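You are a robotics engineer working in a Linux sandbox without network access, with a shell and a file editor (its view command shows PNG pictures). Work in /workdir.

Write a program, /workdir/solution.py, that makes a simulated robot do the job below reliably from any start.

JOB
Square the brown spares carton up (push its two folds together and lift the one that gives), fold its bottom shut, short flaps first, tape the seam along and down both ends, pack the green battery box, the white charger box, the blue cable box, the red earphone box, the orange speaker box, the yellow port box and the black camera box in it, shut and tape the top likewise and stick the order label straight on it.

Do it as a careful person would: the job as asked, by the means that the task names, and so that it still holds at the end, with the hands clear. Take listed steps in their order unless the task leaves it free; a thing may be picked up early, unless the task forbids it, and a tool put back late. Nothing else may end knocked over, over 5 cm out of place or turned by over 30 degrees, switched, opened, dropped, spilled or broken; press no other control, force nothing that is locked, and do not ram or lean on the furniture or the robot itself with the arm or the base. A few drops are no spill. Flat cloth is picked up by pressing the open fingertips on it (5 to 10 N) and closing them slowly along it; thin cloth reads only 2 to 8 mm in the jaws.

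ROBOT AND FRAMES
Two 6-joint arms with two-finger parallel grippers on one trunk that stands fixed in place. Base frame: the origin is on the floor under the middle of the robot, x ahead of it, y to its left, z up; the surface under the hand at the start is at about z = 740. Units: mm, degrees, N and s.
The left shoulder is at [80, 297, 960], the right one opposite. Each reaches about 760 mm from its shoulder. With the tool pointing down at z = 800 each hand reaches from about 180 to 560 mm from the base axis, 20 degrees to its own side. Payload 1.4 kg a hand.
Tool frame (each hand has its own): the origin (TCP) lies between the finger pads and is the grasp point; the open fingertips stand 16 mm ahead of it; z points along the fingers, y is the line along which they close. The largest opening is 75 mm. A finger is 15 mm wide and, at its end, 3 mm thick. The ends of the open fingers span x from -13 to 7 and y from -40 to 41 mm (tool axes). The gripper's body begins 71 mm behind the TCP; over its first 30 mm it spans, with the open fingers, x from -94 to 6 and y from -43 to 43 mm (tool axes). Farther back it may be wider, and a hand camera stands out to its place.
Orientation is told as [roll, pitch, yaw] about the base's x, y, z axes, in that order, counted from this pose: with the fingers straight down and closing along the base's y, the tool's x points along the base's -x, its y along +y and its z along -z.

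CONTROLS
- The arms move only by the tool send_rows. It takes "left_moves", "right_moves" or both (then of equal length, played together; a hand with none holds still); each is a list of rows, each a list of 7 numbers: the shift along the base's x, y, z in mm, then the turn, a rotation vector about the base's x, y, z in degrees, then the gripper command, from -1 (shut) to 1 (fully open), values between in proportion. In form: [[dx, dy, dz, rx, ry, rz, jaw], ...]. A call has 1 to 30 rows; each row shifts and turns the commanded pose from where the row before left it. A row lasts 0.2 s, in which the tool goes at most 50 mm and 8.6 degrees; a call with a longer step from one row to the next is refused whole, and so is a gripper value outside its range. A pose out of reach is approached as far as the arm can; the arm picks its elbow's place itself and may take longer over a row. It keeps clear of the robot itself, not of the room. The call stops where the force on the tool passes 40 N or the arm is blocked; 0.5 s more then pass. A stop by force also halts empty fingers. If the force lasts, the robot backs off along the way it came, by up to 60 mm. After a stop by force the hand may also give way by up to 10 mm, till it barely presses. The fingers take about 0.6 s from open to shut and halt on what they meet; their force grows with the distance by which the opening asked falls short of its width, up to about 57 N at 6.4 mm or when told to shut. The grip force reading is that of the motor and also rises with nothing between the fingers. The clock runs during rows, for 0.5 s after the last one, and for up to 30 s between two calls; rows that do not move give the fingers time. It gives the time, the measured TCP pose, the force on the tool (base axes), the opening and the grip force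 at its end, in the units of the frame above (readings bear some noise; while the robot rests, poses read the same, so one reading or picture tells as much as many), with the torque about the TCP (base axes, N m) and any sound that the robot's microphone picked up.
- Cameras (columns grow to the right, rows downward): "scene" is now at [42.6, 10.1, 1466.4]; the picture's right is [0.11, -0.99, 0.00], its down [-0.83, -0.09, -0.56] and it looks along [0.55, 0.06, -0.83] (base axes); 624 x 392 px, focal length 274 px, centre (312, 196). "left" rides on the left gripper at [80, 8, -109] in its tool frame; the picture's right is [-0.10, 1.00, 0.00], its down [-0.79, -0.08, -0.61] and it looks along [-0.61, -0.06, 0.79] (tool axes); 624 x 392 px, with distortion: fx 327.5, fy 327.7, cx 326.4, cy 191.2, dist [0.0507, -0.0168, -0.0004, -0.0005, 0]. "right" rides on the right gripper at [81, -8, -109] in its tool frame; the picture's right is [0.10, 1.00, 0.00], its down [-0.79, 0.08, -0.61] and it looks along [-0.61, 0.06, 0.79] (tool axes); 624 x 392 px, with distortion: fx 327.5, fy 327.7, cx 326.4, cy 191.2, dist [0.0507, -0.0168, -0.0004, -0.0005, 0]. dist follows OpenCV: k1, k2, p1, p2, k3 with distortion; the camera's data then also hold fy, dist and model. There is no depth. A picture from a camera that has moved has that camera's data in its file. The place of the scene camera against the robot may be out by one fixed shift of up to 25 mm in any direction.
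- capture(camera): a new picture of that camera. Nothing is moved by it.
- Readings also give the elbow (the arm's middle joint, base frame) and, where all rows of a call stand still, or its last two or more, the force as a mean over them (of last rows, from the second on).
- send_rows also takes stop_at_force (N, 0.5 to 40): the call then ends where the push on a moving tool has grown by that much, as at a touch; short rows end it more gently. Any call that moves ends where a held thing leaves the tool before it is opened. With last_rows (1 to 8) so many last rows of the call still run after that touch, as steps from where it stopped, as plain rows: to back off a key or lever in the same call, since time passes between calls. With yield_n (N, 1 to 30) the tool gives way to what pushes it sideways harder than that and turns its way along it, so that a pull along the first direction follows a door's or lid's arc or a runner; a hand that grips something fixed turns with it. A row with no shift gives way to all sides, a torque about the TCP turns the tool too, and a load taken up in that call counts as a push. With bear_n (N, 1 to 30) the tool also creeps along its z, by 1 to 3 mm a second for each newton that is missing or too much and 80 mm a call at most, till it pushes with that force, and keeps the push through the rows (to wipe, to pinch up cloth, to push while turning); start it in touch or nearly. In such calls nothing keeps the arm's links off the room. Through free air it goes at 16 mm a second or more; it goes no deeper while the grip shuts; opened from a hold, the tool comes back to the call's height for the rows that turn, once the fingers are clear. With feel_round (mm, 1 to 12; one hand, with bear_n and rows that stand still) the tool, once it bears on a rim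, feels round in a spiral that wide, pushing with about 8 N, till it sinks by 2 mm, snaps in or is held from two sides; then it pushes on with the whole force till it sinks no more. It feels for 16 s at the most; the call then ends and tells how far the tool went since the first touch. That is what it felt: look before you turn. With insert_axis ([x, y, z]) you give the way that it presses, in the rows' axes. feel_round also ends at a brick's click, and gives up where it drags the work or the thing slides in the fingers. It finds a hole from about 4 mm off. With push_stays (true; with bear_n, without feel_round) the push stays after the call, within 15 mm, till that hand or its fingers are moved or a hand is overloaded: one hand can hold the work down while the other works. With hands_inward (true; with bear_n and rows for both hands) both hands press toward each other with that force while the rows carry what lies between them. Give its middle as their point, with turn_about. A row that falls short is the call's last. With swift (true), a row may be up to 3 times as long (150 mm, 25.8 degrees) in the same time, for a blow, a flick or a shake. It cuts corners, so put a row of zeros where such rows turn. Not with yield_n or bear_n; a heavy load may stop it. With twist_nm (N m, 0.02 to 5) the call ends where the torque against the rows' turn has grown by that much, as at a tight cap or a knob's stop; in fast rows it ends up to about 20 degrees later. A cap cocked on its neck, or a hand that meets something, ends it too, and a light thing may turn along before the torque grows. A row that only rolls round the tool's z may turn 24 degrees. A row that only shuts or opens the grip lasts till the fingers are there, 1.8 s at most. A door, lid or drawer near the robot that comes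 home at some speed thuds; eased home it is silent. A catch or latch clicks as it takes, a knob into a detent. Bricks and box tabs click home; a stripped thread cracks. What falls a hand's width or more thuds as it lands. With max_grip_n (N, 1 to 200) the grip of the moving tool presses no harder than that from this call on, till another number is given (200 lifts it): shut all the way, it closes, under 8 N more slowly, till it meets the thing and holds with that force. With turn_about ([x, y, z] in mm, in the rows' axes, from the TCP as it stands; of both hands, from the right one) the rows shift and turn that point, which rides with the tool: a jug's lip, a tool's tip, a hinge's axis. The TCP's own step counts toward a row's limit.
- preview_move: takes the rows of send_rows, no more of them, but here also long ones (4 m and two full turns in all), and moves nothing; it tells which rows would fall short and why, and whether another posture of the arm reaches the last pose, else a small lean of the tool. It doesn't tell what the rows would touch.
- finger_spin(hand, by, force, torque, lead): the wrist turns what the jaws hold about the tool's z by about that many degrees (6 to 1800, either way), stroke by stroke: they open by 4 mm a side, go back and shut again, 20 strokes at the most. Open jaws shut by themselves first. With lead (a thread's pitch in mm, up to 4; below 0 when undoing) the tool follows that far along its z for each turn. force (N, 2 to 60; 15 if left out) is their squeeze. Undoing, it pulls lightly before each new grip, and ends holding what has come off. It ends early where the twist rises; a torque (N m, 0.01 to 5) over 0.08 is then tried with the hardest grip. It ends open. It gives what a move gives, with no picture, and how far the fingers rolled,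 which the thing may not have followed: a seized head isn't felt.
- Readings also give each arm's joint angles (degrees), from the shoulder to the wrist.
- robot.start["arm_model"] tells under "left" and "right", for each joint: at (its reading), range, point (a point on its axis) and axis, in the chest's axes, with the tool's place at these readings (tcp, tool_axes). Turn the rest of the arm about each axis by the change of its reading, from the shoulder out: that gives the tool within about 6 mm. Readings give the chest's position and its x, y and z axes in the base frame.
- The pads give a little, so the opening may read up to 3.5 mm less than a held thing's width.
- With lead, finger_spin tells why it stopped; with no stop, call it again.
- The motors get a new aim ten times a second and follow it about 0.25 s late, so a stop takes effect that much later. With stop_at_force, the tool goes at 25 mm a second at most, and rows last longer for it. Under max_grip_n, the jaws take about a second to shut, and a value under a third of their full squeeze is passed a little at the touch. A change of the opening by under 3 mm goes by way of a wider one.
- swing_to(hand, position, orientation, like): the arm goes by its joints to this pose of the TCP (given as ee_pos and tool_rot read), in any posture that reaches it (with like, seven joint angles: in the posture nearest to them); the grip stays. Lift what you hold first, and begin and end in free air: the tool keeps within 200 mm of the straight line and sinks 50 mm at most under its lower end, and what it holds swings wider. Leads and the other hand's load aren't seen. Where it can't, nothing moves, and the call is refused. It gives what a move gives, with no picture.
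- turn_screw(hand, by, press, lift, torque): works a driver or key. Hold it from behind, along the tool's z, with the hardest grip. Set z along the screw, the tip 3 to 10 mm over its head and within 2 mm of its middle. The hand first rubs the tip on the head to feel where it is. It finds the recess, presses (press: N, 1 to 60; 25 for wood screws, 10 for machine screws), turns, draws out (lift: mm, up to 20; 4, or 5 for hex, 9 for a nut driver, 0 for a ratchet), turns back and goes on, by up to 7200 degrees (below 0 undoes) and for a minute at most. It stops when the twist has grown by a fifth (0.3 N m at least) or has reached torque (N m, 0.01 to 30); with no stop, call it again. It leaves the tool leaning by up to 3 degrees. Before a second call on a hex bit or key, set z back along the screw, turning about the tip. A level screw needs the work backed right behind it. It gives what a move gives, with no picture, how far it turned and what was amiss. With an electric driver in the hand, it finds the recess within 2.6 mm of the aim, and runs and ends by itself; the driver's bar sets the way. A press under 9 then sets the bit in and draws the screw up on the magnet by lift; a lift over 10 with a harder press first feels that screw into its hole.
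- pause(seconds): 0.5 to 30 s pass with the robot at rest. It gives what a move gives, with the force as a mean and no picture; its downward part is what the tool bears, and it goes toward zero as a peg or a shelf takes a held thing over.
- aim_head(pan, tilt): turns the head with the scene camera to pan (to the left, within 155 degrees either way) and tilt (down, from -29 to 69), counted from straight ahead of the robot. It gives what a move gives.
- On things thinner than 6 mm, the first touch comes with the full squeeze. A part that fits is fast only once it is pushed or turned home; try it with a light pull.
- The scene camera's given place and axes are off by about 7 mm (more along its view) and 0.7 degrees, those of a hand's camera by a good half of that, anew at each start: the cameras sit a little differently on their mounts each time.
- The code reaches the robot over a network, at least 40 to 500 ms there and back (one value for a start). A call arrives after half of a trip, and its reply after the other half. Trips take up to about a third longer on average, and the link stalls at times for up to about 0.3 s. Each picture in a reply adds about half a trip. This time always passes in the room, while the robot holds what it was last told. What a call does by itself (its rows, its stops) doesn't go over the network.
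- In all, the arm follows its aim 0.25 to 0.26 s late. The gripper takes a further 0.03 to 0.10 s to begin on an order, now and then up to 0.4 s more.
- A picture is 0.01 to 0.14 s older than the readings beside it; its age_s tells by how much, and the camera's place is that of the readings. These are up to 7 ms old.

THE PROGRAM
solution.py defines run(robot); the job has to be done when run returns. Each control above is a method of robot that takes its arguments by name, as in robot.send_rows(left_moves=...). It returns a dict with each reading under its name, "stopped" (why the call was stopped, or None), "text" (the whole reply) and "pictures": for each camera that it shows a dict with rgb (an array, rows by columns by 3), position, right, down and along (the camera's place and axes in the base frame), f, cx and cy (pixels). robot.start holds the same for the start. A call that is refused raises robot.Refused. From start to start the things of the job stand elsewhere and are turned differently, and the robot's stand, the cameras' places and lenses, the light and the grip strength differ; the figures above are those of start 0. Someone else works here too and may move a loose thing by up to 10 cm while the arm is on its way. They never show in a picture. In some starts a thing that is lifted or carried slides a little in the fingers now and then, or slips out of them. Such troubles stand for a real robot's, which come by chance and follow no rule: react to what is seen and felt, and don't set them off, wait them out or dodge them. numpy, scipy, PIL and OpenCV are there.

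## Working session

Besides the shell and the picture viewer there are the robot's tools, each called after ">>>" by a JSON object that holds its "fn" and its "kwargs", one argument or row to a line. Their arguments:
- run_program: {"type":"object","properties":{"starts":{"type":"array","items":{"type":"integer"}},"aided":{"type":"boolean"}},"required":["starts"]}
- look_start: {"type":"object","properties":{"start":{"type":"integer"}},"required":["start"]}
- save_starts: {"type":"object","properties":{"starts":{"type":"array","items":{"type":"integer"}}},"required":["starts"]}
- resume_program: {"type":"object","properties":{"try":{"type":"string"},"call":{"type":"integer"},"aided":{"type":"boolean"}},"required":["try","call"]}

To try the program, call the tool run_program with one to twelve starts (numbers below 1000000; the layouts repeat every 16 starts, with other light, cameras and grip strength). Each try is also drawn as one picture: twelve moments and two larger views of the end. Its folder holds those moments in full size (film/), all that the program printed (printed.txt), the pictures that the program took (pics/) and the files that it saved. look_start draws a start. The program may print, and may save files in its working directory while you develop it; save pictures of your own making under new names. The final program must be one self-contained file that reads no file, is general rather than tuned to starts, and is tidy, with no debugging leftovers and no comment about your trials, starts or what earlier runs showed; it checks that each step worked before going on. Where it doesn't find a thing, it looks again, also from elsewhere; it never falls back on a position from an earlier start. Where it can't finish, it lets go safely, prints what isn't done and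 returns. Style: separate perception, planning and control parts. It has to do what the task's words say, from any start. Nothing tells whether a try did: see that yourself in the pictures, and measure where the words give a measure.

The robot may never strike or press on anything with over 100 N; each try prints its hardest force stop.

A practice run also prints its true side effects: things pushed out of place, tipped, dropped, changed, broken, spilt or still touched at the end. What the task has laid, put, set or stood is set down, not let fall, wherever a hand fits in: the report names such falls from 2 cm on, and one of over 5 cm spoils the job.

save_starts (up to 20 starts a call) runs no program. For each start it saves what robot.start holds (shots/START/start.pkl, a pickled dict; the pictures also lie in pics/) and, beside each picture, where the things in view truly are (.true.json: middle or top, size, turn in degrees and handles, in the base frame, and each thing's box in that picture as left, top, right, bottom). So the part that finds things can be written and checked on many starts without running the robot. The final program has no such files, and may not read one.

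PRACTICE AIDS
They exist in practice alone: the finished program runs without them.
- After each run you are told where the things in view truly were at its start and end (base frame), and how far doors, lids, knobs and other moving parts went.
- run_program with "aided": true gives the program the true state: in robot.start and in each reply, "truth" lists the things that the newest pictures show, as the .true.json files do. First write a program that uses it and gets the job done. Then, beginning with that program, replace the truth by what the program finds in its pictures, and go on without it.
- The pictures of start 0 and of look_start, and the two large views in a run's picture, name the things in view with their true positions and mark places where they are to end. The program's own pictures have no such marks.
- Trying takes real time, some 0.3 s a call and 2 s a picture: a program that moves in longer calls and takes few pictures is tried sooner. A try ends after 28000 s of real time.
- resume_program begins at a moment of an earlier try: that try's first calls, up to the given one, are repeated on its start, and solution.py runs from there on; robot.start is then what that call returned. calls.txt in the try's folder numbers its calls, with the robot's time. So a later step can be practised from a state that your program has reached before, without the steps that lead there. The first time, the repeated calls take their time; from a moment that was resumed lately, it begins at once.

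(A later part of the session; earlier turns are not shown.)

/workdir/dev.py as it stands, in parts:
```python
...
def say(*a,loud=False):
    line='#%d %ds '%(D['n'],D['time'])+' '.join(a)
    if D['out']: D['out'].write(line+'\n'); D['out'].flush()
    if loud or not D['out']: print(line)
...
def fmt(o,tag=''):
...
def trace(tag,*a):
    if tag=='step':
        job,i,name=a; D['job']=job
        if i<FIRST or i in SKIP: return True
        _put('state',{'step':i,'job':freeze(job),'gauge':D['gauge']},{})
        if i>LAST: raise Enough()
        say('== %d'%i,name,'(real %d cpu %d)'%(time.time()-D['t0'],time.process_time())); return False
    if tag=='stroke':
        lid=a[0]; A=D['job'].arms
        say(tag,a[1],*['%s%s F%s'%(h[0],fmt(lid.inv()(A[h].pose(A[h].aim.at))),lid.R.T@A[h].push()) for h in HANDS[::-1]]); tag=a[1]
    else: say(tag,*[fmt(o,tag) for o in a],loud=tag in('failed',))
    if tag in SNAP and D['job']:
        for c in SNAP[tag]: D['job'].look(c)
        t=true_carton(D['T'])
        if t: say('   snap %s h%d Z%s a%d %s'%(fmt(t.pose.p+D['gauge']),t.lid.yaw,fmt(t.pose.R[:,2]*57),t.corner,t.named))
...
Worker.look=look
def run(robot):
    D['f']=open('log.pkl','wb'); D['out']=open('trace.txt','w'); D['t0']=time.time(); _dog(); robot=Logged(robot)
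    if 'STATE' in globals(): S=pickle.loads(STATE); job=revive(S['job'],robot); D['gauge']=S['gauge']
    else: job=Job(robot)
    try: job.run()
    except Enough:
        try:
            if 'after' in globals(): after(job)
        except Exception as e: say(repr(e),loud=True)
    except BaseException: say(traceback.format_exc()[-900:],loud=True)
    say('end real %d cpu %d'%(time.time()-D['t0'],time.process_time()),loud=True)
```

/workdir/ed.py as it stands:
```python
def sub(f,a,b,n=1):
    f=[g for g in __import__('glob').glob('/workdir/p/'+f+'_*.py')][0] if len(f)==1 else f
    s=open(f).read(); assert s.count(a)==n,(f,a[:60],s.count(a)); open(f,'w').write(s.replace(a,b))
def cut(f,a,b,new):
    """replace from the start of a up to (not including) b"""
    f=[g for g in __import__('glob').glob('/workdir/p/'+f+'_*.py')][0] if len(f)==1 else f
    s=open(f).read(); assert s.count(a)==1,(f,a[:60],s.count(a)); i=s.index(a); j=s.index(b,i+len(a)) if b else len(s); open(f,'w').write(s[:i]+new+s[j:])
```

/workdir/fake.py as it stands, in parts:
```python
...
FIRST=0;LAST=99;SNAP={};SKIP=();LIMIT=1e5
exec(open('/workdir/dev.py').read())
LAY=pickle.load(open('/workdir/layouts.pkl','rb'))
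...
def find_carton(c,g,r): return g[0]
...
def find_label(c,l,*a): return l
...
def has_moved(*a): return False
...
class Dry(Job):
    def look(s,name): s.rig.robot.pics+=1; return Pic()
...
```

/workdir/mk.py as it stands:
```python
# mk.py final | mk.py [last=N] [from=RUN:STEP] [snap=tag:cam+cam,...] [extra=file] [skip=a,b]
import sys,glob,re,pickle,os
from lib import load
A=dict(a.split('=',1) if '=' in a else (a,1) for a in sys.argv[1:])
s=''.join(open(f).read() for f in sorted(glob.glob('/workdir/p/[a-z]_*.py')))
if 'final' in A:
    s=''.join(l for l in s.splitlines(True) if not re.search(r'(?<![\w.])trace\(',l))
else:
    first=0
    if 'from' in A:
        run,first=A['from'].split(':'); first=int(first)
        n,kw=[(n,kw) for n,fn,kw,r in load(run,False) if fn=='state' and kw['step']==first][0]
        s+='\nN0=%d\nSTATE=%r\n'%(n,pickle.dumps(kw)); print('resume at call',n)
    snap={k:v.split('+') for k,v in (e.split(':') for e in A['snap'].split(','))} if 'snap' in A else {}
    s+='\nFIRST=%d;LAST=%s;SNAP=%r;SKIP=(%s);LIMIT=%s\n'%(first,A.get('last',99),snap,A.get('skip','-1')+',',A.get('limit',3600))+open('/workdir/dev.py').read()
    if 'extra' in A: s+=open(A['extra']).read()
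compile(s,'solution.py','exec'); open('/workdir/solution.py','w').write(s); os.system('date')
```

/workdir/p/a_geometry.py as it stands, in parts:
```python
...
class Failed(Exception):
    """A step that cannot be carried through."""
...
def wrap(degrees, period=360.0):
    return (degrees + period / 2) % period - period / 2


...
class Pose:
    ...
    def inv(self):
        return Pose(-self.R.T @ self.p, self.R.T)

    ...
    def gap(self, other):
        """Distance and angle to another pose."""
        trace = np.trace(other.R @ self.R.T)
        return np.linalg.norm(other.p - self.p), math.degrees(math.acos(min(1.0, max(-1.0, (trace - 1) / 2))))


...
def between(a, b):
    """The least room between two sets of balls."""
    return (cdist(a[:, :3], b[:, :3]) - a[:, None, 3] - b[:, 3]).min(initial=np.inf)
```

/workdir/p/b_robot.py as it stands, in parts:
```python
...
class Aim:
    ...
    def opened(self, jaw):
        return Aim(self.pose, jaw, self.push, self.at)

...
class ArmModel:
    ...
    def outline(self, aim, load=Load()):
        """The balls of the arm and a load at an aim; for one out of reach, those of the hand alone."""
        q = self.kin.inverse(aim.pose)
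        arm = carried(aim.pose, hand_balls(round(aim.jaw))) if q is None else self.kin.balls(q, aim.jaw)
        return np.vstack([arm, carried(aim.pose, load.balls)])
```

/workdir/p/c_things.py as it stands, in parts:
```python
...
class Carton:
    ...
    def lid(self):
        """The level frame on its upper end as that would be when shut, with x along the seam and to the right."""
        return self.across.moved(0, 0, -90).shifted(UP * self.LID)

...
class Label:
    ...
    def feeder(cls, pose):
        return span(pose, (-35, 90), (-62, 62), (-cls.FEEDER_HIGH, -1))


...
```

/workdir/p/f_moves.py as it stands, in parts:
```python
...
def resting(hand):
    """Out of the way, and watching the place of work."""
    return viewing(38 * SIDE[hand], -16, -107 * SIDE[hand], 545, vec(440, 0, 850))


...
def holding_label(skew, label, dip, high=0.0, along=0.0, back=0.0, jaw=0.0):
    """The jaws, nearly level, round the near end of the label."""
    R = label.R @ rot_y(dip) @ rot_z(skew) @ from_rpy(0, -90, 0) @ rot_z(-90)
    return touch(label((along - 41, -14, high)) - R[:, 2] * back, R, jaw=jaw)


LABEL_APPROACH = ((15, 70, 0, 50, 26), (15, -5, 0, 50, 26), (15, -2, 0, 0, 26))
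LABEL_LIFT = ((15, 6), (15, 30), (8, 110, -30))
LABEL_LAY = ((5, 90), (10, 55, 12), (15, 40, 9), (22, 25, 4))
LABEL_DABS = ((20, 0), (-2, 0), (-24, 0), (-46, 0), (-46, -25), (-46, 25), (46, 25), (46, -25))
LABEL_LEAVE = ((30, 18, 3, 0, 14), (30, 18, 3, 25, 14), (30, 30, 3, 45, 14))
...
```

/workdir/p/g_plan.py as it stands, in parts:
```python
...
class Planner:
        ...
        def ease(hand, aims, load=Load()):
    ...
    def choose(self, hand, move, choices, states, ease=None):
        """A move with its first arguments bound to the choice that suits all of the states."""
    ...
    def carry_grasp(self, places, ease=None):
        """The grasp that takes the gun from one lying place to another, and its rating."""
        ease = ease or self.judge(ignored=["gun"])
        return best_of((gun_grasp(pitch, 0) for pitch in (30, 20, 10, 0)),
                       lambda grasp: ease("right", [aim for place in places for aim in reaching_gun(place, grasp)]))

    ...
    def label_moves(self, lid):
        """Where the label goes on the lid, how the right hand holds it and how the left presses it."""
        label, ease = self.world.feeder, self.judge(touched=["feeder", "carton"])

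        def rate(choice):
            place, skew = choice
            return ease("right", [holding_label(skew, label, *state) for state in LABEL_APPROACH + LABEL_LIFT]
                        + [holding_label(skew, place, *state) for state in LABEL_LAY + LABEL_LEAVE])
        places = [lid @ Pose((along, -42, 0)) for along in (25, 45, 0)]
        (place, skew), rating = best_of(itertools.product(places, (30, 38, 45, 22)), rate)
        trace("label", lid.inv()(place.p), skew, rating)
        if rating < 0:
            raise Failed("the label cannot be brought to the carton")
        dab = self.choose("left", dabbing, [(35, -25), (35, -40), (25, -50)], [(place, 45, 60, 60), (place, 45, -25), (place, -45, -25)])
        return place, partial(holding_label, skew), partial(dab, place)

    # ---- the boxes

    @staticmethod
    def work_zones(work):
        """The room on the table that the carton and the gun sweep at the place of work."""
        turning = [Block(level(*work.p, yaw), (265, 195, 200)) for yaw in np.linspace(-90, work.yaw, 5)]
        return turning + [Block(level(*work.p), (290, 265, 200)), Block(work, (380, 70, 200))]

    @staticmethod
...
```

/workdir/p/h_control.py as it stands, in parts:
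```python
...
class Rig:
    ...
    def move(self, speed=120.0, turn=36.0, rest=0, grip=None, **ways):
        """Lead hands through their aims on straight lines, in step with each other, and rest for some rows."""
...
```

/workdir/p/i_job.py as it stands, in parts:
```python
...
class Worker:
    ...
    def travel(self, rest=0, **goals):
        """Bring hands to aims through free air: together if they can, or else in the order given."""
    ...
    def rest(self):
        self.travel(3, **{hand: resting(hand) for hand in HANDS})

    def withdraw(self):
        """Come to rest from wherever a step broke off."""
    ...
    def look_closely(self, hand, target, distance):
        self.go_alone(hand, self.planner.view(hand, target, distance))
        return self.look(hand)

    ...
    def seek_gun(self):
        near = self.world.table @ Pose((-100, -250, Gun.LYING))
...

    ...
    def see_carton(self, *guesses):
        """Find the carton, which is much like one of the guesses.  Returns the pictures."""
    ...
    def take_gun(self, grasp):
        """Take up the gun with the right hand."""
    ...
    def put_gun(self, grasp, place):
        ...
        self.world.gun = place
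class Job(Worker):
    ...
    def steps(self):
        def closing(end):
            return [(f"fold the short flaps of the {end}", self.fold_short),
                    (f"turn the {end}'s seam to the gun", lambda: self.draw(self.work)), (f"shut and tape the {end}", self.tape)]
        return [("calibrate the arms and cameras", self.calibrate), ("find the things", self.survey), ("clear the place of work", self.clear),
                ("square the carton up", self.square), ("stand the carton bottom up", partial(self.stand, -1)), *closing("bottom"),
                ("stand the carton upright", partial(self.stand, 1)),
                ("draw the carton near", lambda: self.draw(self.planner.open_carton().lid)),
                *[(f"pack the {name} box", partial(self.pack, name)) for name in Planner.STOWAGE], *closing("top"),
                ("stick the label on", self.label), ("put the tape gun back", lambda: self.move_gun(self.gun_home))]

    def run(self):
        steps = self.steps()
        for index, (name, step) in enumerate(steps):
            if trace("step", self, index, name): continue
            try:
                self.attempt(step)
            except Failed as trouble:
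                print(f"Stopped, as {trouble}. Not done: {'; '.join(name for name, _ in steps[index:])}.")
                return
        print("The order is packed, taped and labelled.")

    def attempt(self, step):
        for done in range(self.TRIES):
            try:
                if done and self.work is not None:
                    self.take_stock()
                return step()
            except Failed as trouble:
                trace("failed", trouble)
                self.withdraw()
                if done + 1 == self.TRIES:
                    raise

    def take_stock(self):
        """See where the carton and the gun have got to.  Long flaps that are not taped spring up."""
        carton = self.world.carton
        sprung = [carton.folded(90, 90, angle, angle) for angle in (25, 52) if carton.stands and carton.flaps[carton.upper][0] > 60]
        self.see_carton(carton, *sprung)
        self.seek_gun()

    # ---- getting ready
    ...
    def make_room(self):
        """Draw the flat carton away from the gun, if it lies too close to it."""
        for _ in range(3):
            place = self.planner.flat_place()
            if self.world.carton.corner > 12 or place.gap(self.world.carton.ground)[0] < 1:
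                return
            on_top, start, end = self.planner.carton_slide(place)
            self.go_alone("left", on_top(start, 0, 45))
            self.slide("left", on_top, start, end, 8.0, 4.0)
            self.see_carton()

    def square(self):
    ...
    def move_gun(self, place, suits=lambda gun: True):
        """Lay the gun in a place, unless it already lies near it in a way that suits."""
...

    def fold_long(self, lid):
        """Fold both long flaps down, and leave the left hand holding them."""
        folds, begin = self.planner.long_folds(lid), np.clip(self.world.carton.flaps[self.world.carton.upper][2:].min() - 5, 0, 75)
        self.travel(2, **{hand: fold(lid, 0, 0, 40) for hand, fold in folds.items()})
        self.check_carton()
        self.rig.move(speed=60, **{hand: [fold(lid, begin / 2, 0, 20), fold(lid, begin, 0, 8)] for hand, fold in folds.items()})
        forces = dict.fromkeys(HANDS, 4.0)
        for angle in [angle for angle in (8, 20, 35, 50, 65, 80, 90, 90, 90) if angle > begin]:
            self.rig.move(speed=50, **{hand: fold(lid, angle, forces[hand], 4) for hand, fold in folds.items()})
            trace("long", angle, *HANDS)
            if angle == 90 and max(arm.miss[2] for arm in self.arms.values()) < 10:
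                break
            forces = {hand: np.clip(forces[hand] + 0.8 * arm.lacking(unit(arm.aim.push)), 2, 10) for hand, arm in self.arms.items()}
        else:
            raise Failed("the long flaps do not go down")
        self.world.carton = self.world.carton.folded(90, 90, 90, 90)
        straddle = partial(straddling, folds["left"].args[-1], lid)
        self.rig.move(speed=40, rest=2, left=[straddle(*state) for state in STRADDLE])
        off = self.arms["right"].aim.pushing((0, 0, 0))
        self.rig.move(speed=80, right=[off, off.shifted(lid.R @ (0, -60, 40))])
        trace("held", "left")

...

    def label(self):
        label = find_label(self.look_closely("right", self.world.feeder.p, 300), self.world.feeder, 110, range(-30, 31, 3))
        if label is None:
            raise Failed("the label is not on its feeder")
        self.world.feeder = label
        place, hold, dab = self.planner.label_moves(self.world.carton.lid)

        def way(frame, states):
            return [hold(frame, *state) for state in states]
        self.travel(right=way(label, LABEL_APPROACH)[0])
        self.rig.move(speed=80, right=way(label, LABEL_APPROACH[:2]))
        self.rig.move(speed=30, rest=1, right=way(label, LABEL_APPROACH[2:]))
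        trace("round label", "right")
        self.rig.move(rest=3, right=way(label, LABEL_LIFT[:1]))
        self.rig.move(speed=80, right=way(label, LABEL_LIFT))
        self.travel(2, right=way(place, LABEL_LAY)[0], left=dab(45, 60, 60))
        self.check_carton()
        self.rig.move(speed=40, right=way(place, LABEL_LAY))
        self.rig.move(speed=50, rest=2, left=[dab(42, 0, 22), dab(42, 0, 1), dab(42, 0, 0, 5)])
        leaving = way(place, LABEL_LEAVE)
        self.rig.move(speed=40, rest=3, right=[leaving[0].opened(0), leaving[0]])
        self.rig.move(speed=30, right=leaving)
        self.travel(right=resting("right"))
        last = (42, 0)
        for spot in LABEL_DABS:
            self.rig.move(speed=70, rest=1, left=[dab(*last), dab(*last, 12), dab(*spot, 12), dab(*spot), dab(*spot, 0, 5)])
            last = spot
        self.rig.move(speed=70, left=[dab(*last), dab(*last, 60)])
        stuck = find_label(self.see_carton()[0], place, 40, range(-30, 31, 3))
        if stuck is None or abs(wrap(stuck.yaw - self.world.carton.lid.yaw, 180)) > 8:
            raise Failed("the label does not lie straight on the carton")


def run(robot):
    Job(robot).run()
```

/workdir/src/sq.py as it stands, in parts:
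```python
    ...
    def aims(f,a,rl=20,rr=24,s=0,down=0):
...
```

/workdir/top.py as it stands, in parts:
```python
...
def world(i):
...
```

```bash
cd /workdir && sed -n 1,125p p/e_find.py
```

```text
# ======================================================================================================
# Perception: finding the things, and calibration
# ======================================================================================================

def settle(cameras, likeness, model, pose):
    """Refine where a thing lies on its level.  Returns the pose and how well its outline fits."""
    x, quality = fit(cameras, likeness, lambda x: model(pose.moved(*x)), (15, 15, 10))
    return pose.moved(*x), quality


def table_tint(camera):
    """The table's colour: the commonest pale one in front of the robot."""
    colours = camera.colours_at(grid((350, 700), (-480, 350), TABLE, 80))
    colours = colours[(np.abs(colours[:, 0] - colours[:, 1] - 0.15) < 0.2) & (colours[:, 2] > np.median(colours[:, 2]) - 0.4)]
    near = np.abs(colours[::20, None, :2] - colours[:, :2]).max(-1) < 0.025
    return np.median(colours[near[near.sum(1).argmax()]], axis=0)


def tint_round(camera, ground):
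    """The table's colour, as it shows round the flat carton."""
    band = ground(grid((-180, 180), (-340, 170), 0, 80))
    return np.median(camera.without(flat_parts(ground)).colours_at(band), axis=0)


def card_tint(cameras, ground):
    """What the table's colour must be for one camera, judged by its pictures of the flat carton."""
    patch = ground(grid((-100, 100), (-250, 80), 10))
    return np.median(np.vstack([camera.colours_at(patch) for camera in cameras]), axis=0) - CARD_COLOUR


def flat_parts(ground):
    return Carton.lying(ground, Carton.FLAT).parts()


def find_flat_carton(camera):
    """The frame under the long wall on which the flat carton lies, or None."""
    score, ground = search(camera, like_card(camera), flat_parts, level(450, 0, TABLE), 280, range(-40, 41, 4), 6)
    ground, quality = settle([camera], like_card, flat_parts, ground)
    return ground if score > 0.5 and quality > 0.5 else None


def search_carton(camera, seen, carton, reach, turns=range(-30, 31, 6)):
    parts = [carton.pose.inv()(part) for part in carton.parts()]
    score, pose = search(camera, seen, lambda pose: [pose(part) for part in parts], carton.pose, reach, turns, 6)
    return score, carton.at(pose)


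def find_carton(cameras, guesses, reach):
    """The opened carton, which is looked for in the first picture and fitted to all of them; or None."""
    maps = [like_card(camera) for camera in cameras]

    def card_covered(carton):
        return sum((camera.silhouette(carton.parts()) * camera.free * (3 * seen - 2)).sum() for camera, seen in zip(cameras, maps))
    likely = sorted((search_carton(cameras[0], maps[0], guess, reach) for guess in guesses), key=lambda found: -found[0])[:3]
    quality, carton = fit_carton(cameras, max((fit_carton(cameras, guess)[1] for _, guess in likely), key=card_covered))
    trace("carton", len(cameras), likely[0][0], quality, carton)
    return carton if quality > 0.35 else None


def has_moved(camera, carton):
    """Whether the carton shows clearly better somewhere else than where it is thought to be."""
    seen = like_card(camera)
    here, (elsewhere, found) = search_carton(camera, seen, carton, 6, [0])[0], search_carton(camera, seen, carton, 120)
    trace("check", here, elsewhere, found)
    return elsewhere > here + 0.05 and found.pose.gap(carton.pose)[0] > 15


def fit_carton(cameras, carton):
    """Refine the carton's place, its corner and the flaps that stand up.  Returns how well it fits, and the carton."""
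    standing, upper = carton.stands, carton.flaps[carton.upper]

    def varied(x):
        other = Carton(carton.pose.moved(*x[:3]), max(carton.corner + x[3], Carton.FLAT), carton.flaps)
        rise = Carton.WIDE / 2 * (sin(other.corner) - sin(carton.corner))
        return other.folded(*(upper + x[4:] * (upper < 60))) if standing else other.at(other.pose.shifted(UP * rise))
    x, quality = fit(cameras, like_card, lambda x: varied(x).parts(), (15, 15, 8, 10, 4, 4, 4, 4)[:8 if standing else 4], (14, 10, 7, 4, 3))
    return quality, varied(x)


def find_table(camera, ground):
    def parts(table):
        return [World.top(table).corners]
    seen = np.maximum(cv2.medianBlur(like_table(camera), 5), camera.silhouette(flat_parts(ground)))
    _, table = search(camera, np.maximum(seen, 0.3), parts, level(*ground.p + (130, -90, 0)), 150, [0], 10)
    x, _ = fit([camera], like_table, lambda x: parts(table.moved(*x)), (30, 30, 1), (20, 12, 8, 4, 3))
    return table.moved(*x)


def find_board(camera, table):
    """The foot of the leaflet's board.  Only what shows against the table tells it from the wall."""
    def parts(board):
        return [World.leaflet(board, 110).corners]
    paper = like_paper(camera) * camera.silhouette([World.top(table).corners])
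    seen = np.maximum(paper, np.minimum(filled(camera, paper, 130), like_card(camera)))
    _, board = search(camera, seen, parts, table.moved(60, 0, 0), 160, range(-21, 22, 3), 6)
    x, _ = fit([camera], lambda _: seen, lambda x: parts(board.moved(*x)), (40, 15, 5), (24, 12, 6, 3))
    return board.moved(*x)


def find_gun(cameras, near, reach, turns):
    score, gun = max((search(camera, like_gun(camera), Gun.parts, near, reach, turns, 4) for camera in cameras), key=lambda found: found[0])
    gun, quality = settle(cameras, like_gun, Gun.parts, gun)
    trace("gun", len(cameras), score, quality, gun)
    return gun if score > 0.25 and quality > 0.4 else None


def find_label(camera, near, reach, turns):
    score, label = search(camera, like_paper(camera), Label.parts, near, reach, turns, 3)
    label, quality = settle([camera], like_paper, Label.parts, label)
    trace("label", score, quality, label)
    return label if score > 0.45 and quality > 0.4 else None


def find_box(camera, box, reach):
    """A box that lies within reach of where it is thought to be.  Returns a score (1 at best) and the box in its place."""
    def parts(pose):
        return [box.at(pose).corners]
    seen, pose = like_box(camera, box), box.pose
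    if reach > 40:
        pose = search(camera, seen, parts, pose, reach, range(0, 180, 30), 4)[1]
    score, pose = search(camera, seen, parts, Pose(pose.p, box.pose.R), 10 if reach > 40 else reach, range(-90, 90, 5), 1.5)
    x, _ = fit([camera], lambda _: seen, lambda x: parts(pose.moved(*x)), (3, 3, 4), (4, 3, 2))
    return score, box.at(pose.moved(*x))
```

```bash
cd /workdir && cat > e1.py <<'E'
from ed import *
cut('g','        dab = self.choose("left", dabbing','    # ---- the boxes','''        laying = np.vstack([self.arms["right"].outline(holding_label(skew, place, *state)) for state in LABEL_LAY[-1:] + LABEL_LEAVE])

        def beside(hand, aims):
            return min(ease(hand, aims), between(self.arms[hand].outline(aims[0]), laying) - 3)
        spots = [(place, 42, 0), (place, 45, 60, 60), (place, 45, -25), (place, -45, -25)]
        dab = self.choose("left", dabbing, [(35, -25), (35, -40), (45, -32), (45, -45), (25, -50)], spots, beside)
        return lid.inv() @ place, partial(holding_label, skew), dab

''')
sub('g','"""Where the label goes on the lid, how','"""Where the label goes in the lid\'s frame, how')
cut('i','    def label(self):','def run(robot)','''    def label(self):
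        label = find_label(self.look_closely("right", self.world.feeder.p, 300), self.world.feeder, 110, range(-30, 31, 3))
        if label is None:
            raise Failed("the label is not on its feeder")
        self.world.feeder, carton = label, self.world.carton
        spot, hold, dab = self.planner.label_moves(carton.lid)
        self.take_label(partial(hold, label))
        scene = self.look("scene")
        if has_moved(scene, carton):
            self.world.carton = find_carton([scene], [carton], 120) or carton
        place = self.world.carton.lid @ spot
        self.lay_label(partial(hold, place), partial(dab, place))
        self.press_label(partial(dab, place))
        stuck = next(filter(None, (find_label(camera, place, 40, range(-30, 31, 3)) for camera in self.see_carton())), None)
        if stuck is None or abs(wrap(stuck.yaw - self.world.carton.lid.yaw, 180)) > 8:
            raise Failed("the label does not lie straight on the carton")

    def take_label(self, hold):
        approach, lift = ([hold(*state) for state in states] for states in (LABEL_APPROACH, LABEL_LIFT))
        self.travel(right=approach[0])
        self.rig.move(speed=80, right=approach[:2])
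        self.rig.move(speed=30, rest=1, right=approach[2:])
        trace("round label", "right")
        self.rig.move(rest=3, right=lift[:1])
        self.rig.move(speed=80, right=lift)

    def lay_label(self, hold, dab):
        """Lay the label's far end on the carton, pin it there with the left hand, and let the near end go."""
        laying, leaving = ([hold(*state) for state in states] for states in (LABEL_LAY, LABEL_LEAVE))
        self.travel(2, right=laying[0], left=dab(45, 60, 60))
        trace("label held", "right")
        self.rig.move(speed=40, right=laying)
        self.rig.move(speed=50, rest=2, left=[dab(42, 0, 22), dab(42, 0, 1), dab(42, 0, 0, 5)])
        self.rig.move(speed=40, rest=3, right=[leaving[0].opened(0), leaving[0]])
        self.rig.move(speed=30, right=leaving)
        self.travel(right=resting("right"))

    def press_label(self, dab):
        last = (42, 0)
        for spot in LABEL_DABS:
            self.rig.move(speed=70, rest=1, left=[dab(*last), dab(*last, 12), dab(*spot, 12), dab(*spot), dab(*spot, 0, 5)])
            last = spot
        self.rig.move(speed=70, left=[dab(*last), dab(*last, 60)])


''')
cut('i','    def run(self):','    def take_stock','''    def run(self):
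        """Take the steps in their order.  If one cannot be done, all that is still done is to put the gun back."""
        undone = []
        for index, (name, step) in enumerate(self.steps()):
            if trace("step", self, index, name): continue
            if undone and step != self.put_gun_back:
                undone.append(name)
                continue
            try:
                self.attempt(step)
            except Exception as trouble:
                print(f"Stopped at step {index + 1}, as {trouble}.")
                undone.append(name)
        print(f"Not done: {'; '.join(undone)}." if undone else "The order is packed, taped and labelled.")

    def attempt(self, step):
        """Try a step until it works.  Whatever goes wrong, the hands let go safely and come to rest."""
        for done in range(self.TRIES):
            try:
                if done and self.work is not None:
                    self.take_stock()
                return step()
            except Exception as trouble:
                trace("failed", trouble)
                print(f"Drawing back, as {trouble}.")
                self.withdraw()
                if done + 1 == self.TRIES:
                    raise

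''')
sub('i','("put the tape gun back", lambda: self.move_gun(self.gun_home))','("put the tape gun back", self.put_gun_back)')
sub('i','''    def fold_long(self, lid):''','''    def put_gun_back(self):
        if self.gun_home is not None:
            self.move_gun(self.gun_home)

    def fold_long(self, lid):''')
sub('i','''        for _ in range(3):
            far, turn = self.world.gun.gap(place)
            if far < (20 if suits(self.world.gun) else 8) and turn < 8:
                return
            grasp, _ = self.planner.carry_grasp([self.world.gun, place])
            self.take_gun(grasp)
            self.put_gun(grasp, place)
            self.seek_gun()
''','''        if self.world.gun is None:
            self.seek_gun()
        for _ in range(3):
            far, turn = self.world.gun.gap(place)
            if far < (20 if suits(self.world.gun) else 8) and turn < 8:
                return
            grasp, _ = self.planner.carry_grasp([self.world.gun, place])
            self.take_gun(grasp)
            self.put_gun(grasp, place)
            self.seek_gun()
''')
sub('/workdir/dev.py',"    else: say(tag,*[fmt(o,tag) for o in a],loud=tag in('failed',))","    elif tag=='failed' and not isinstance(a[0],Failed): say('failed CRASH',traceback.format_exc(limit=-2)[-500:],loud=True)\n    else: say(tag,*[fmt(o,tag) for o in a])")
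E
PYTHONPATH=. python3 e1.py; OMP_NUM_THREADS=1 timeout 500 python3 fake.py 0:24 'WARN|failed|dabbing.* [0-8]$' 2>&1 | head -30; cat ts.sh xs.py | head -50; python3 mk.py limit=2400
```

```text
20(4) 4:WARN limit -0 right body
#!/bin/bash
# compact tape strokes: ts.sh glob
for d in runs/$1; do [ -f $d/trace.txt ] && grep -E 'stroke|heard|taped|failed|held L' $d/trace.txt | sed -E 's/^#[0-9]+ [0-9]+s //; s/ l\[.*//; s/stroke ([a-z]+) r\[([-0-9]+),([-0-9]+),([-0-9]+)\].*/\1(\2,\3,\4)/; s/!! heard: //; s/^held.*/\n'$(basename $d | sed 's/start//')'/; s/^over//; s/failed (.{25}).*/FAIL \1/' | tr '\n' ' ' | sed -E 's/ ([0-9]{3}_[0-9]+) /\n\1 /g; s/rip/r/g; s/near\([^)]*\) //g'; done; echo
Rig.ROWS=6
_take=Rig.take
def take(self,reply):
    _take(self,reply); self.robot.capture(camera='scene'); t=true_carton(D['T'])
    if t: say('   snap %s h%d Z%s a%d %s'%(fmt(t.pose.p+D['gauge']),t.lid.yaw,fmt(t.pose.R[:,2]*57),t.corner,t.named),*[fmt(t.pose.inv()(a.kin.forward(a.joints)(TIP)-D['gauge'])) for a in self.arms.values()])
    return reply
Rig.take=take
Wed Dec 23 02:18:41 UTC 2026
```

>>> {"fn": "run_program", "kwargs": {
  "starts": [48,49,50,51,52,53,54,55,56,57,58,59],
  "aided": true
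}}

```text
start 48: the program ran to its end; ended at 992 s after 485 calls; force stops 0; side effects: none; picture: runs/064_start48/film.png
truly, at the start (base frame, mm): brown spares carton middle [473.0, 75.0, 742.0], turned -93.0 degrees; green battery box middle [448.0, 280.0, 749.0], turned 18.0 degrees; brown spares carton inside top [428.0, 78.0, 828.0], turned -93.0 degrees; white charger box middle [670.0, 267.0, 757.0], turned -80.0 degrees; blue cable box middle [664.0, 361.0, 752.0], turned 154.0 degrees; red earphone box middle [353.0, 334.0, 754.0], turned -74.0 degrees; orange speaker box middle [561.0, 253.0, 753.0], turned -110.0 degrees; yellow port box middle [396.0, -295.0, 750.0], turned -60.0 degrees; black camera box middle [667.0, 99.0, 751.0], turned -27.0 degrees; order label middle [728.0, -385.0, 815.0], turned -133.0 degrees; brown spares carton back bottom flap middle [370.0, -89.0, 752.0], turned to 0.0 degrees (shut 90.0, open 0.0); brown spares carton left bottom flap middle [385.0, 115.0, 749.0], turned to 0.0 degrees (shut 90.0, open 0.0); brown spares carton back wall middle [464.0, -94.0, 752.0], turned to 178.0 degrees (shut 90.0, open 0.0); brown spares carton front bottom flap middle [379.0, 80.0, 742.0], turned to 0.0 degrees (shut 90.0, open 0.0); brown spares carton left wall middle [475.0, 111.0, 749.0], turned to 2.0 degrees (shut 90.0, open 0.0); brown spares carton back top flap middle [558.0, -99.0, 752.0], turned to 0.0 degrees (shut 90.0, open 0.0)
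truly, at the end (base frame, mm): brown spares carton middle [476.0, 58.0, 792.0], turned -30.0 degrees; order label middle [432.0, -68.0, 845.0], turned -121.0 degrees; brown spares carton back top flap middle [413.0, -57.0, 843.0], turned to 90.2 degrees (shut 90.0, open 0.0); brown spares carton back wall middle [391.0, -94.0, 792.0], turned to 91.3 degrees (shut 90.0, open 0.0); brown spares carton left top flap middle [366.0, 22.0, 839.0], turned to 90.0 degrees (shut 90.0, open 0.0); brown spares carton left wall middle [328.0, 43.0, 792.0], turned to 88.7 degrees (shut 90.0, open 0.0); brown spares carton front top flap middle [454.0, 20.0, 843.0], turned to 90.2 degrees (shut 90.0, open 0.0); brown spares carton right top flap middle [501.0, -59.0, 839.0], turned to 90.0 degrees (shut 90.0, open 0.0); red tape gun middle [498.0, -355.0, 769.0], turned 5.0 degrees
truly, parts that move: brown spares carton back bottom flap turns from 90 (shut) to 0 (open) degrees: 0 at the start, 0 to 90.3 on the way, 90 at the end; brown spares carton left bottom flap turns from 90 (shut) to 0 (open) degrees: 0 at the start, 0 to 146 on the way, 89.7 at the end; brown spares carton back wall turns from 90 (shut) to 0 (open) degrees: 178 at the start, 45 to 178 on the way, 91.3 at the end; brown spares carton front bottom flap turns from 90 (shut) to 0 (open) degrees: 0 at the start, -0.7 to 90.3 on the way, 90 at the end; brown spares carton left wall turns from 90 (shut) to 0 (open) degrees: 2 at the start, 2 to 135 on the way, 88.7 at the end; brown spares carton back top flap turns from 90 (shut) to 0 (open) degrees: 0 at the start, -1.2 to 90.3 on the way, 90.2 at the end; brown spares carton left top flap turns from 90 (shut) to 0 (open) degrees: 0 at the start, -1.7 to 145.9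 on the way, 90 at the end; brown spares carton front top flap turns from 90 (shut) to 0 (open) degrees: 0 at the start, 0 to 90.3 on the way, 90.2 at the end
#40 82s !! stopped in row 5 (right hand): the held thing left the tool; the commanded pose is now the measured one
Drawing back, as stopped in row 5 (right hand): the held thing left the tool; the commanded pose is now the measured one.
The order is packed, taped and labelled.
#485 991s end real 796 cpu 14

start 49: the program ran to its end; ended at 1199 s after 604 calls; force stops 0; side effects: none; picture: runs/064_start49/film.png
truly, at the start (base frame, mm): brown spares carton middle [481.0, -13.0, 742.0], turned -78.0 degrees; green battery box middle [421.0, 178.0, 749.0], turned -148.0 degrees; brown spares carton inside top [437.0, -22.0, 828.0], turned -78.0 degrees; white charger box middle [668.0, 93.0, 757.0], turned -106.0 degrees; blue cable box middle [521.0, 216.0, 752.0], turned -36.0 degrees; red earphone box middle [330.0, 151.0, 754.0], turned 172.0 degrees; orange speaker box middle [680.0, 304.0, 753.0], turned 73.0 degrees; yellow port box middle [378.0, -378.0, 750.0], turned -55.0 degrees; black camera box middle [624.0, 223.0, 751.0], turned -133.0 degrees; brown spares carton back bottom flap middle [425.0, -199.0, 752.0], turned to 0.0 degrees (shut 90.0, open 0.0); brown spares carton front bottom flap middle [389.0, -33.0, 742.0], turned to 0.0 degrees (shut 90.0, open 0.0); brown spares carton left bottom flap middle [385.0, 3.0, 749.0], turned to 0.0 degrees (shut 90.0, open 0.0); brown spares carton back wall middle [517.0, -179.0, 752.0], turned to 178.0 degrees (shut 90.0, open 0.0); brown spares carton left wall middle [473.0, 22.0, 749.0], turned to 2.0 degrees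 (shut 90.0, open 0.0); open hand-over box middle [610.0, 500.0, 782.0], turned 0.0 degrees; brown spares carton back top flap middle [608.0, -159.0, 752.0], turned to 0.0 degrees (shut 90.0, open 0.0)
truly, at the end (base frame, mm): brown spares carton middle [478.0, 63.0, 792.0], turned -29.0 degrees; order label middle [728.0, -431.0, 815.0], turned -120.0 degrees; brown spares carton back top flap middle [417.0, -52.0, 843.0], turned to 90.2 degrees (shut 90.0, open 0.0); brown spares carton left top flap middle [369.0, 25.0, 839.0], turned to 90.0 degrees (shut 90.0, open 0.0); brown spares carton back wall middle [396.0, -90.0, 792.0], turned to 90.9 degrees (shut 90.0, open 0.0); brown spares carton left wall middle [331.0, 46.0, 792.0], turned to 89.1 degrees (shut 90.0, open 0.0); brown spares carton front top flap middle [457.0, 25.0, 843.0], turned to 90.3 degrees (shut 90.0, open 0.0); brown spares carton right top flap middle [505.0, -53.0, 839.0], turned to 90.0 degrees (shut 90.0, open 0.0); red tape gun middle [502.0, -410.0, 769.0], turned 7.0 degrees
truly, parts that move: brown spares carton back bottom flap turns from 90 (shut) to 0 (open) degrees: 0 at the start, 0 to 90.3 on the way, 90 at the end; brown spares carton front bottom flap turns from 90 (shut) to 0 (open) degrees: 0 at the start, -0.2 to 90.3 on the way, 90 at the end; brown spares carton left bottom flap turns from 90 (shut) to 0 (open) degrees: 0 at the start, 0 to 146.4 on the way, 89.7 at the end; brown spares carton back wall turns from 90 (shut) to 0 (open) degrees: 178 at the start, 45 to 178 on the way, 90.9 at the end; brown spares carton left wall turns from 90 (shut) to 0 (open) degrees: 2 at the start, 2 to 135 on the way, 89.1 at the end; brown spares carton back top flap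 turns from 90 (shut) to 0 (open) degrees: 0 at the start, -1.2 to 90.3 on the way, 90.2 at the end; brown spares carton left top flap turns from 90 (shut) to 0 (open) degrees: 0 at the start, 0 to 145.8 on the way, 90 at the end; brown spares carton front top flap turns from 90 (shut) to 0 (open) degrees: 0 at the start, -3 to 90.3 on the way, 90.3 at the end
Drawing back, as the carton has moved.
Drawing back, as the label is not on its feeder.
Drawing back, as the label is not on its feeder.
Drawing back, as the label is not on its feeder.
Drawing back, as the label is not on its feeder.
Stopped at step 21, as the label is not on its feeder.
Not done: stick the label on.
#604 1198s end real 907 cpu 18

start 50: the program ran to its end; ended at 664 s after 309 calls; force stops 0; side effects: none; picture: runs/064_start50/film.png
truly, at the start (base frame, mm): brown spares carton middle [448.0, 99.0, 742.0], turned -99.0 degrees; green battery box middle [677.0, -11.0, 749.0], turned 13.0 degrees; brown spares carton inside top [404.0, 106.0, 828.0], turned -99.0 degrees; white charger box middle [407.0, 331.0, 757.0], turned -91.0 degrees; blue cable box middle [658.0, 340.0, 752.0], turned 179.0 degrees; red earphone box middle [370.0, 406.0, 754.0], turned 90.0 degrees; orange speaker box middle [528.0, 292.0, 753.0], turned 143.0 degrees; yellow port box middle [375.0, -242.0, 750.0], turned -109.0 degrees; black camera box middle [571.0, 376.0, 751.0], turned -139.0 degrees; order label middle [737.0, -326.0, 815.0], turned -131.0 degrees; brown spares carton back bottom flap middle [329.0, -55.0, 752.0], turned to 0.0 degrees (shut 90.0, open 0.0); brown spares carton left bottom flap middle [364.0, 148.0, 749.0], turned to 0.0 degrees (shut 90.0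, open 0.0); brown spares carton back wall middle [422.0, -69.0, 752.0], turned to 178.0 degrees (shut 90.0, open 0.0); brown spares carton front bottom flap middle [355.0, 113.0, 742.0], turned to 0.0 degrees (shut 90.0, open 0.0); brown spares carton left wall middle [453.0, 134.0, 749.0], turned to 2.0 degrees (shut 90.0, open 0.0); brown spares carton back top flap middle [515.0, -83.0, 752.0], turned to 0.0 degrees (shut 90.0, open 0.0)
truly, at the end (base frame, mm): brown spares carton middle [484.0, -20.0, 792.0], turned -90.0 degrees; green battery box middle [558.0, 29.0, 749.0], turned 25.0 degrees; white charger box middle [407.0, 331.0, 757.0], turned -91.0 degrees; blue cable box middle [658.0, 340.0, 752.0], turned 179.0 degrees; red earphone box middle [370.0, 406.0, 754.0], turned 90.0 degrees; orange speaker box middle [528.0, 292.0, 753.0], turned 143.0 degrees; yellow port box middle [492.0, -442.0, 750.0], turned -108.0 degrees; black camera box middle [571.0, 376.0, 751.0], turned -139.0 degrees; order label middle [737.0, -326.0, 815.0], turned -131.0 degrees; brown spares carton right top flap middle [398.0, -145.0, 882.0], turned to 0.0 degrees (shut 90.0, open 0.0); brown spares carton left top flap middle [396.0, 99.0, 882.0], turned to -0.0 degrees (shut 90.0, open 0.0); brown spares carton back top flap middle [309.0, -27.0, 886.0], turned to -1.3 degrees (shut 90.0, open 0.0); brown spares carton right wall middle [397.0, -145.0, 792.0], turned to 87.8 degrees (shut 90.0, open 0.0); brown spares carton left wall middle [396.0, 99.0, 792.0], turned to 87.8 degrees (shut 90.0, open 0.0); brown spares carton front top flap middle [483.0, -20.0, 886.0], turned to 1.2 degrees (shut 90.0, open 0.0); brown spares carton back wall middle [310.0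, -27.0, 792.0], turned to 92.2 degrees (shut 90.0, open 0.0)
truly, parts that move: brown spares carton back bottom flap turns from 90 (shut) to 0 (open) degrees: 0 at the start, 0 to 90.3 on the way, 90.1 at the end; brown spares carton left bottom flap turns from 90 (shut) to 0 (open) degrees: 0 at the start, 0 to 146.7 on the way, 89.9 at the end; brown spares carton back wall turns from 90 (shut) to 0 (open) degrees: 178 at the start, 45 to 178 on the way, 92.2 at the end; brown spares carton front bottom flap turns from 90 (shut) to 0 (open) degrees: 0 at the start, -0.6 to 90.3 on the way, 90.2 at the end; brown spares carton left wall turns from 90 (shut) to 0 (open) degrees: 2 at the start, 2 to 135 on the way, 87.8 at the end; brown spares carton back top flap turns from 90 (shut) to 0 (open) degrees: 0 at the start, -1.3 to 1.2 on the way, -1.3 at the end; brown spares carton left top flap turns from 90 (shut) to 0 (open) degrees: 0 at the start, 0 to 0 on the way, -0 at the end; brown spares carton front top flap turns from 90 (shut) to 0 (open) degrees: 0 at the start, -0.1 to 2.9 on the way, 1.2 at the end
#224 514s !! stopped in row 5 (left hand): the held thing left the tool; the commanded pose is now the measured one
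Drawing back, as stopped in row 5 (left hand): the held thing left the tool; the commanded pose is now the measured one.
#252 562s !! stopped in row 8 (left hand): the held thing left the tool; the commanded pose is now the measured one
Drawing back, as stopped in row 8 (left hand): the held thing left the tool; the commanded pose is now the measured one.
Drawing back, as the green box cannot be taken as it lies.
Drawing back, as the green box cannot be taken as it lies.
Stopped at step 11, as the green box cannot be taken as it lies.
Not done: pack the green box; pack the blue box; pack the yellow box; pack the red box; pack the white box; pack the black box; pack the orange box; fold the short flaps of the top; turn the top's seam to the gun; shut and tape the top; stick the label on.
#309 663s end real 482 cpu 12

start 51: the program ran to its end; ended at 1160 s after 532 calls; force stops 0; side effects: none; picture: runs/064_start51/film.png
truly, at the start (base frame, mm): brown spares carton middle [438.0, -83.0, 742.0], turned -75.0 degrees; green battery box middle [665.0, 106.0, 749.0], turned -22.0 degrees; brown spares carton inside top [395.0, -95.0, 828.0], turned -75.0 degrees; white charger box middle [424.0, 133.0, 757.0], turned -151.0 degrees; blue cable box middle [422.0, 255.0, 752.0], turned 6.0 degrees; red earphone box middle [501.0, 237.0, 754.0], turned 18.0 degrees; orange speaker box middle [559.0, 123.0, 753.0], turned 28.0 degrees; yellow port box middle [307.0, -421.0, 750.0], turned -62.0 degrees; black camera box middle [314.0, 229.0, 751.0], turned 8.0 degrees; order label middle [682.0, -482.0, 815.0], turned -143.0 degrees; brown spares carton left bottom flap middle [342.0, -72.0, 749.0], turned to 0.0 degrees (shut 90.0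, open 0.0); brown spares carton front bottom flap middle [347.0, -107.0, 742.0], turned to 0.0 degrees (shut 90.0, open 0.0); brown spares carton left wall middle [429.0, -49.0, 749.0], turned to 2.0 degrees (shut 90.0, open 0.0); brown spares carton back bottom flap middle [391.0, -272.0, 752.0], turned to 0.0 degrees (shut 90.0, open 0.0); brown spares carton back wall middle [482.0, -247.0, 752.0], turned to 178.0 degrees (shut 90.0, open 0.0); brown spares carton left top flap middle [516.0, -26.0, 749.0], turned to 0.0 degrees (shut 90.0, open 0.0)
truly, at the end (base frame, mm): brown spares carton middle [439.0, 65.0, 792.0], turned -27.0 degrees; order label middle [398.0, -64.0, 845.0], turned -117.0 degrees; brown spares carton back top flap middle [383.0, -54.0, 843.0], turned to 90.2 degrees (shut 90.0, open 0.0); brown spares carton left top flap middle [332.0, 23.0, 839.0], turned to 90.0 degrees (shut 90.0, open 0.0); brown spares carton back wall middle [364.0, -92.0, 792.0], turned to 91.4 degrees (shut 90.0, open 0.0); brown spares carton left wall middle [293.0, 41.0, 792.0], turned to 88.6 degrees (shut 90.0, open 0.0); brown spares carton front top flap middle [419.0, 26.0, 843.0], turned to 90.2 degrees (shut 90.0, open 0.0); brown spares carton right top flap middle [471.0, -50.0, 839.0], turned to 90.0 degrees (shut 90.0, open 0.0); red tape gun middle [448.0, -460.0, 769.0], turned 5.0 degrees; brown spares carton back bottom flap middle [383.0, -54.0, 742.0], turned to 90.0 degrees (shut 90.0, open 0.0)
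truly, parts that move: brown spares carton left bottom flap turns from 90 (shut) to 0 (open) degrees: 0 at the start, 0 to 147.5 on the way, 89.7 at the end; brown spares carton front bottom flap turns from 90 (shut) to 0 (open) degrees: 0 at the start, -0.7 to 90.3 on the way, 90 at the end; brown spares carton left wall turns from 90 (shut) to 0 (open) degrees: 2 at the start, 2 to 135 on the way, 88.6 at the end; brown spares carton back bottom flap turns from 90 (shut) to 0 (open) degrees: 0 at the start, 0 to 90.3 on the way, 90 at the end; brown spares carton back wall turns from 90 (shut) to 0 (open) degrees: 178 at the start, 45 to 178 on the way, 91.4 at the end; brown spares carton left top flap turns from 90 (shut) to 0 (open) degrees: 0 at the start, 0 to 145.9 on the way, 90 at the end; brown spares carton front top flap turns from 90 (shut) to 0 (open) degrees: 0 at the start, 0 to 90.3 on the way, 90.2 at the end; brown spares carton back top flap turns from 90 (shut) to 0 (open) degrees: 0 at the start, -1.2 to 90.3 on the way, 90.2 at the end
#258 570s !! heard: thud | stopped in row 9 (left hand): the held thing left the tool; the commanded pose is now the measured one
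Drawing back, as stopped in row 9 (left hand): the held thing left the tool; the commanded pose is now the measured one.
The order is packed, taped and labelled.
#532 1160s end real 924 cpu 16

start 52: the program ran to its end; ended at 330 s after 156 calls; force stops 0; side effects: none; picture: runs/064_start52/film.png
truly, at the start (base frame, mm): brown spares carton middle [420.0, -19.0, 742.0], turned -111.0 degrees; green battery box middle [414.0, 179.0, 749.0], turned -13.0 degrees; brown spares carton inside top [378.0, -3.0, 828.0], turned -111.0 degrees; white charger box middle [275.0, 161.0, 757.0], turned 94.0 degrees; blue cable box middle [539.0, 227.0, 752.0], turned 122.0 degrees; red earphone box middle [274.0, 308.0, 754.0], turned -176.0 degrees; orange speaker box middle [556.0, 314.0, 753.0], turned 78.0 degrees; yellow port box middle [325.0, -331.0, 750.0], turned -60.0 degrees; black camera box middle [428.0, 282.0, 751.0], turned 16.0 degrees; brown spares carton back bottom flap middle [272.0, -145.0, 752.0], turned to 0.0 degrees (shut 90.0, open 0.0); brown spares carton left bottom flap middle [348.0, 46.0, 749.0], turned to 0.0 degrees (shut 90.0, open 0.0); brown spares carton front bottom flap middle [332.0, 14.0, 742.0], turned to 0.0 degrees (shut 90.0, open 0.0); brown spares carton back wall middle [360.0, -178.0, 752.0], turned to 178.0 degrees (shut 90.0, open 0.0); brown spares carton left wall middle [432.0, 14.0, 749.0], turned to 2.0 degrees (shut 90.0, open 0.0); brown spares carton back top flap middle [448.0, -211.0, 752.0], turned to 0.0 degrees (shut 90.0, open 0.0); brown spares carton left top flap middle [516.0, -18.0, 749.0], turned to 0.0 degrees (shut 90.0, open 0.0)
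truly, at the end (base frame, mm): brown spares carton middle [367.0, -100.0, 876.0], turned 0.0 degrees; green battery box middle [400.0, 183.0, 749.0], turned -109.0 degrees; brown spares carton inside top [367.0, -13.0, 921.0], turned 0.0 degrees; white charger box middle [275.0, 161.0, 757.0], turned 94.0 degrees; blue cable box middle [539.0, 227.0, 752.0], turned 122.0 degrees; red earphone box middle [274.0, 308.0, 754.0], turned -176.0 degrees; orange speaker box middle [556.0, 314.0, 753.0], turned 78.0 degrees; black camera box middle [428.0, 282.0, 751.0], turned 16.0 degrees; order label middle [635.0, -394.0, 815.0], turned -132.0 degrees; brown spares carton front bottom flap middle [367.0, -99.0, 970.0], turned to 0.6 degrees (shut 90.0, open 0.0); brown spares carton back bottom flap middle [435.0, 60.0, 970.0], turned to 0.5 degrees (shut 90.0, open 0.0); brown spares carton left bottom flap middle [280.0, -20.0, 966.0], turned to 0.5 degrees (shut 90.0, open 0.0); brown spares carton back wall middle [435.0, 60.0, 876.0], turned to 113.9 degrees (shut 90.0, open 0.0); brown spares carton left wall middle [280.0, -20.0, 876.0], turned to 66.1 degrees (shut 90.0, open 0.0); red tape gun middle [399.0, -408.0, 769.0], turned 5.0 degrees; brown spares carton front top flap middle [367.0, -99.0, 783.0], turned to 0.5 degrees (shut 90.0, open 0.0)
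truly, parts that move: brown spares carton back bottom flap turns from 90 (shut) to 0 (open) degrees: 0 at the start, 0 to 0.5 on the way, 0.5 at the end; brown spares carton left bottom flap turns from 90 (shut) to 0 (open) degrees: 0 at the start, 0 to 0.5 on the way, 0.5 at the end; brown spares carton front bottom flap turns from 90 (shut) to 0 (open) degrees: 0 at the start, 0 to 0.6 on the way, 0.6 at the end; brown spares carton back wall turns from 90 (shut) to 0 (open) degrees: 178 at the start, 45 to 178 on the way, 113.9 at the end; brown spares carton left wall turns from 90 (shut) to 0 (open) degrees: 2 at the start, 2 to 135 on the way, 66.1 at the end; brown spares carton back top flap turns from 90 (shut) to 0 (open) degrees: 0 at the start, 0 to 0.8 on the way, 0.7 at the end; brown spares carton left top flap turns from 90 (shut) to 0 (open) degrees: 0 at the start, 0 to 0.2 on the way, 0.2 at the end; brown spares carton front top flap turns from 90 (shut) to 0 (open) degrees: 0 at the start, 0 to 1 on the way, 0.5 at the end
Drawing back, as the fingers have missed the carton's walls.
Drawing back, as the fingers have missed the carton's walls.
Drawing back, as the fingers have missed the carton's walls.
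Drawing back, as the fingers have missed the carton's walls.
Stopped at step 5, as the fingers have missed the carton's walls.
Not done: stand the carton bottom up; fold the short flaps of the bottom; turn the bottom's seam to the gun; shut and tape the bottom; stand the carton upright; draw the carton near; pack the green box; pack the blue box; pack the yellow box; pack the red box; pack the white box; pack the black box; pack the orange box; fold the short flaps of the top; turn the top's seam to the gun; shut and tape the top; stick the label on.
#156 330s end real 234 cpu 8

start 53: the program ran to its end; ended at 1171 s after 467 calls; force stops 0; side effects: none; picture: runs/064_start53/film.png
truly, at the start (base frame, mm): brown spares carton middle [387.0, 41.0, 742.0], turned -94.0 degrees; green battery box middle [399.0, 232.0, 749.0], turned -110.0 degrees; brown spares carton inside top [343.0, 44.0, 828.0], turned -94.0 degrees; white charger box middle [295.0, 263.0, 757.0], turned -118.0 degrees; blue cable box middle [578.0, 71.0, 752.0], turned -40.0 degrees; red earphone box middle [258.0, 353.0, 754.0], turned -9.0 degrees; orange speaker box middle [505.0, 296.0, 753.0], turned 159.0 degrees; yellow port box middle [297.0, -343.0, 750.0], turned -65.0 degrees; black camera box middle [492.0, 211.0, 751.0], turned 162.0 degrees; order label middle [642.0, -343.0, 815.0], turned -136.0 degrees; brown spares carton back bottom flap middle [281.0, -122.0, 752.0], turned to 0.0 degrees (shut 90.0, open 0.0); brown spares carton back wall middle [374.0, -129.0, 752.0], turned to 178.0 degrees (shut 90.0, open 0.0); brown spares carton front bottom flap middle [294.0, 48.0, 742.0], turned to 0.0 degrees (shut 90.0, open 0.0); brown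 spares carton left bottom flap middle [300.0, 83.0, 749.0], turned to 0.0 degrees (shut 90.0, open 0.0); brown spares carton left wall middle [390.0, 76.0, 749.0], turned to 2.0 degrees (shut 90.0, open 0.0); brown spares carton back top flap middle [468.0, -136.0, 752.0], turned to 0.0 degrees (shut 90.0, open 0.0)
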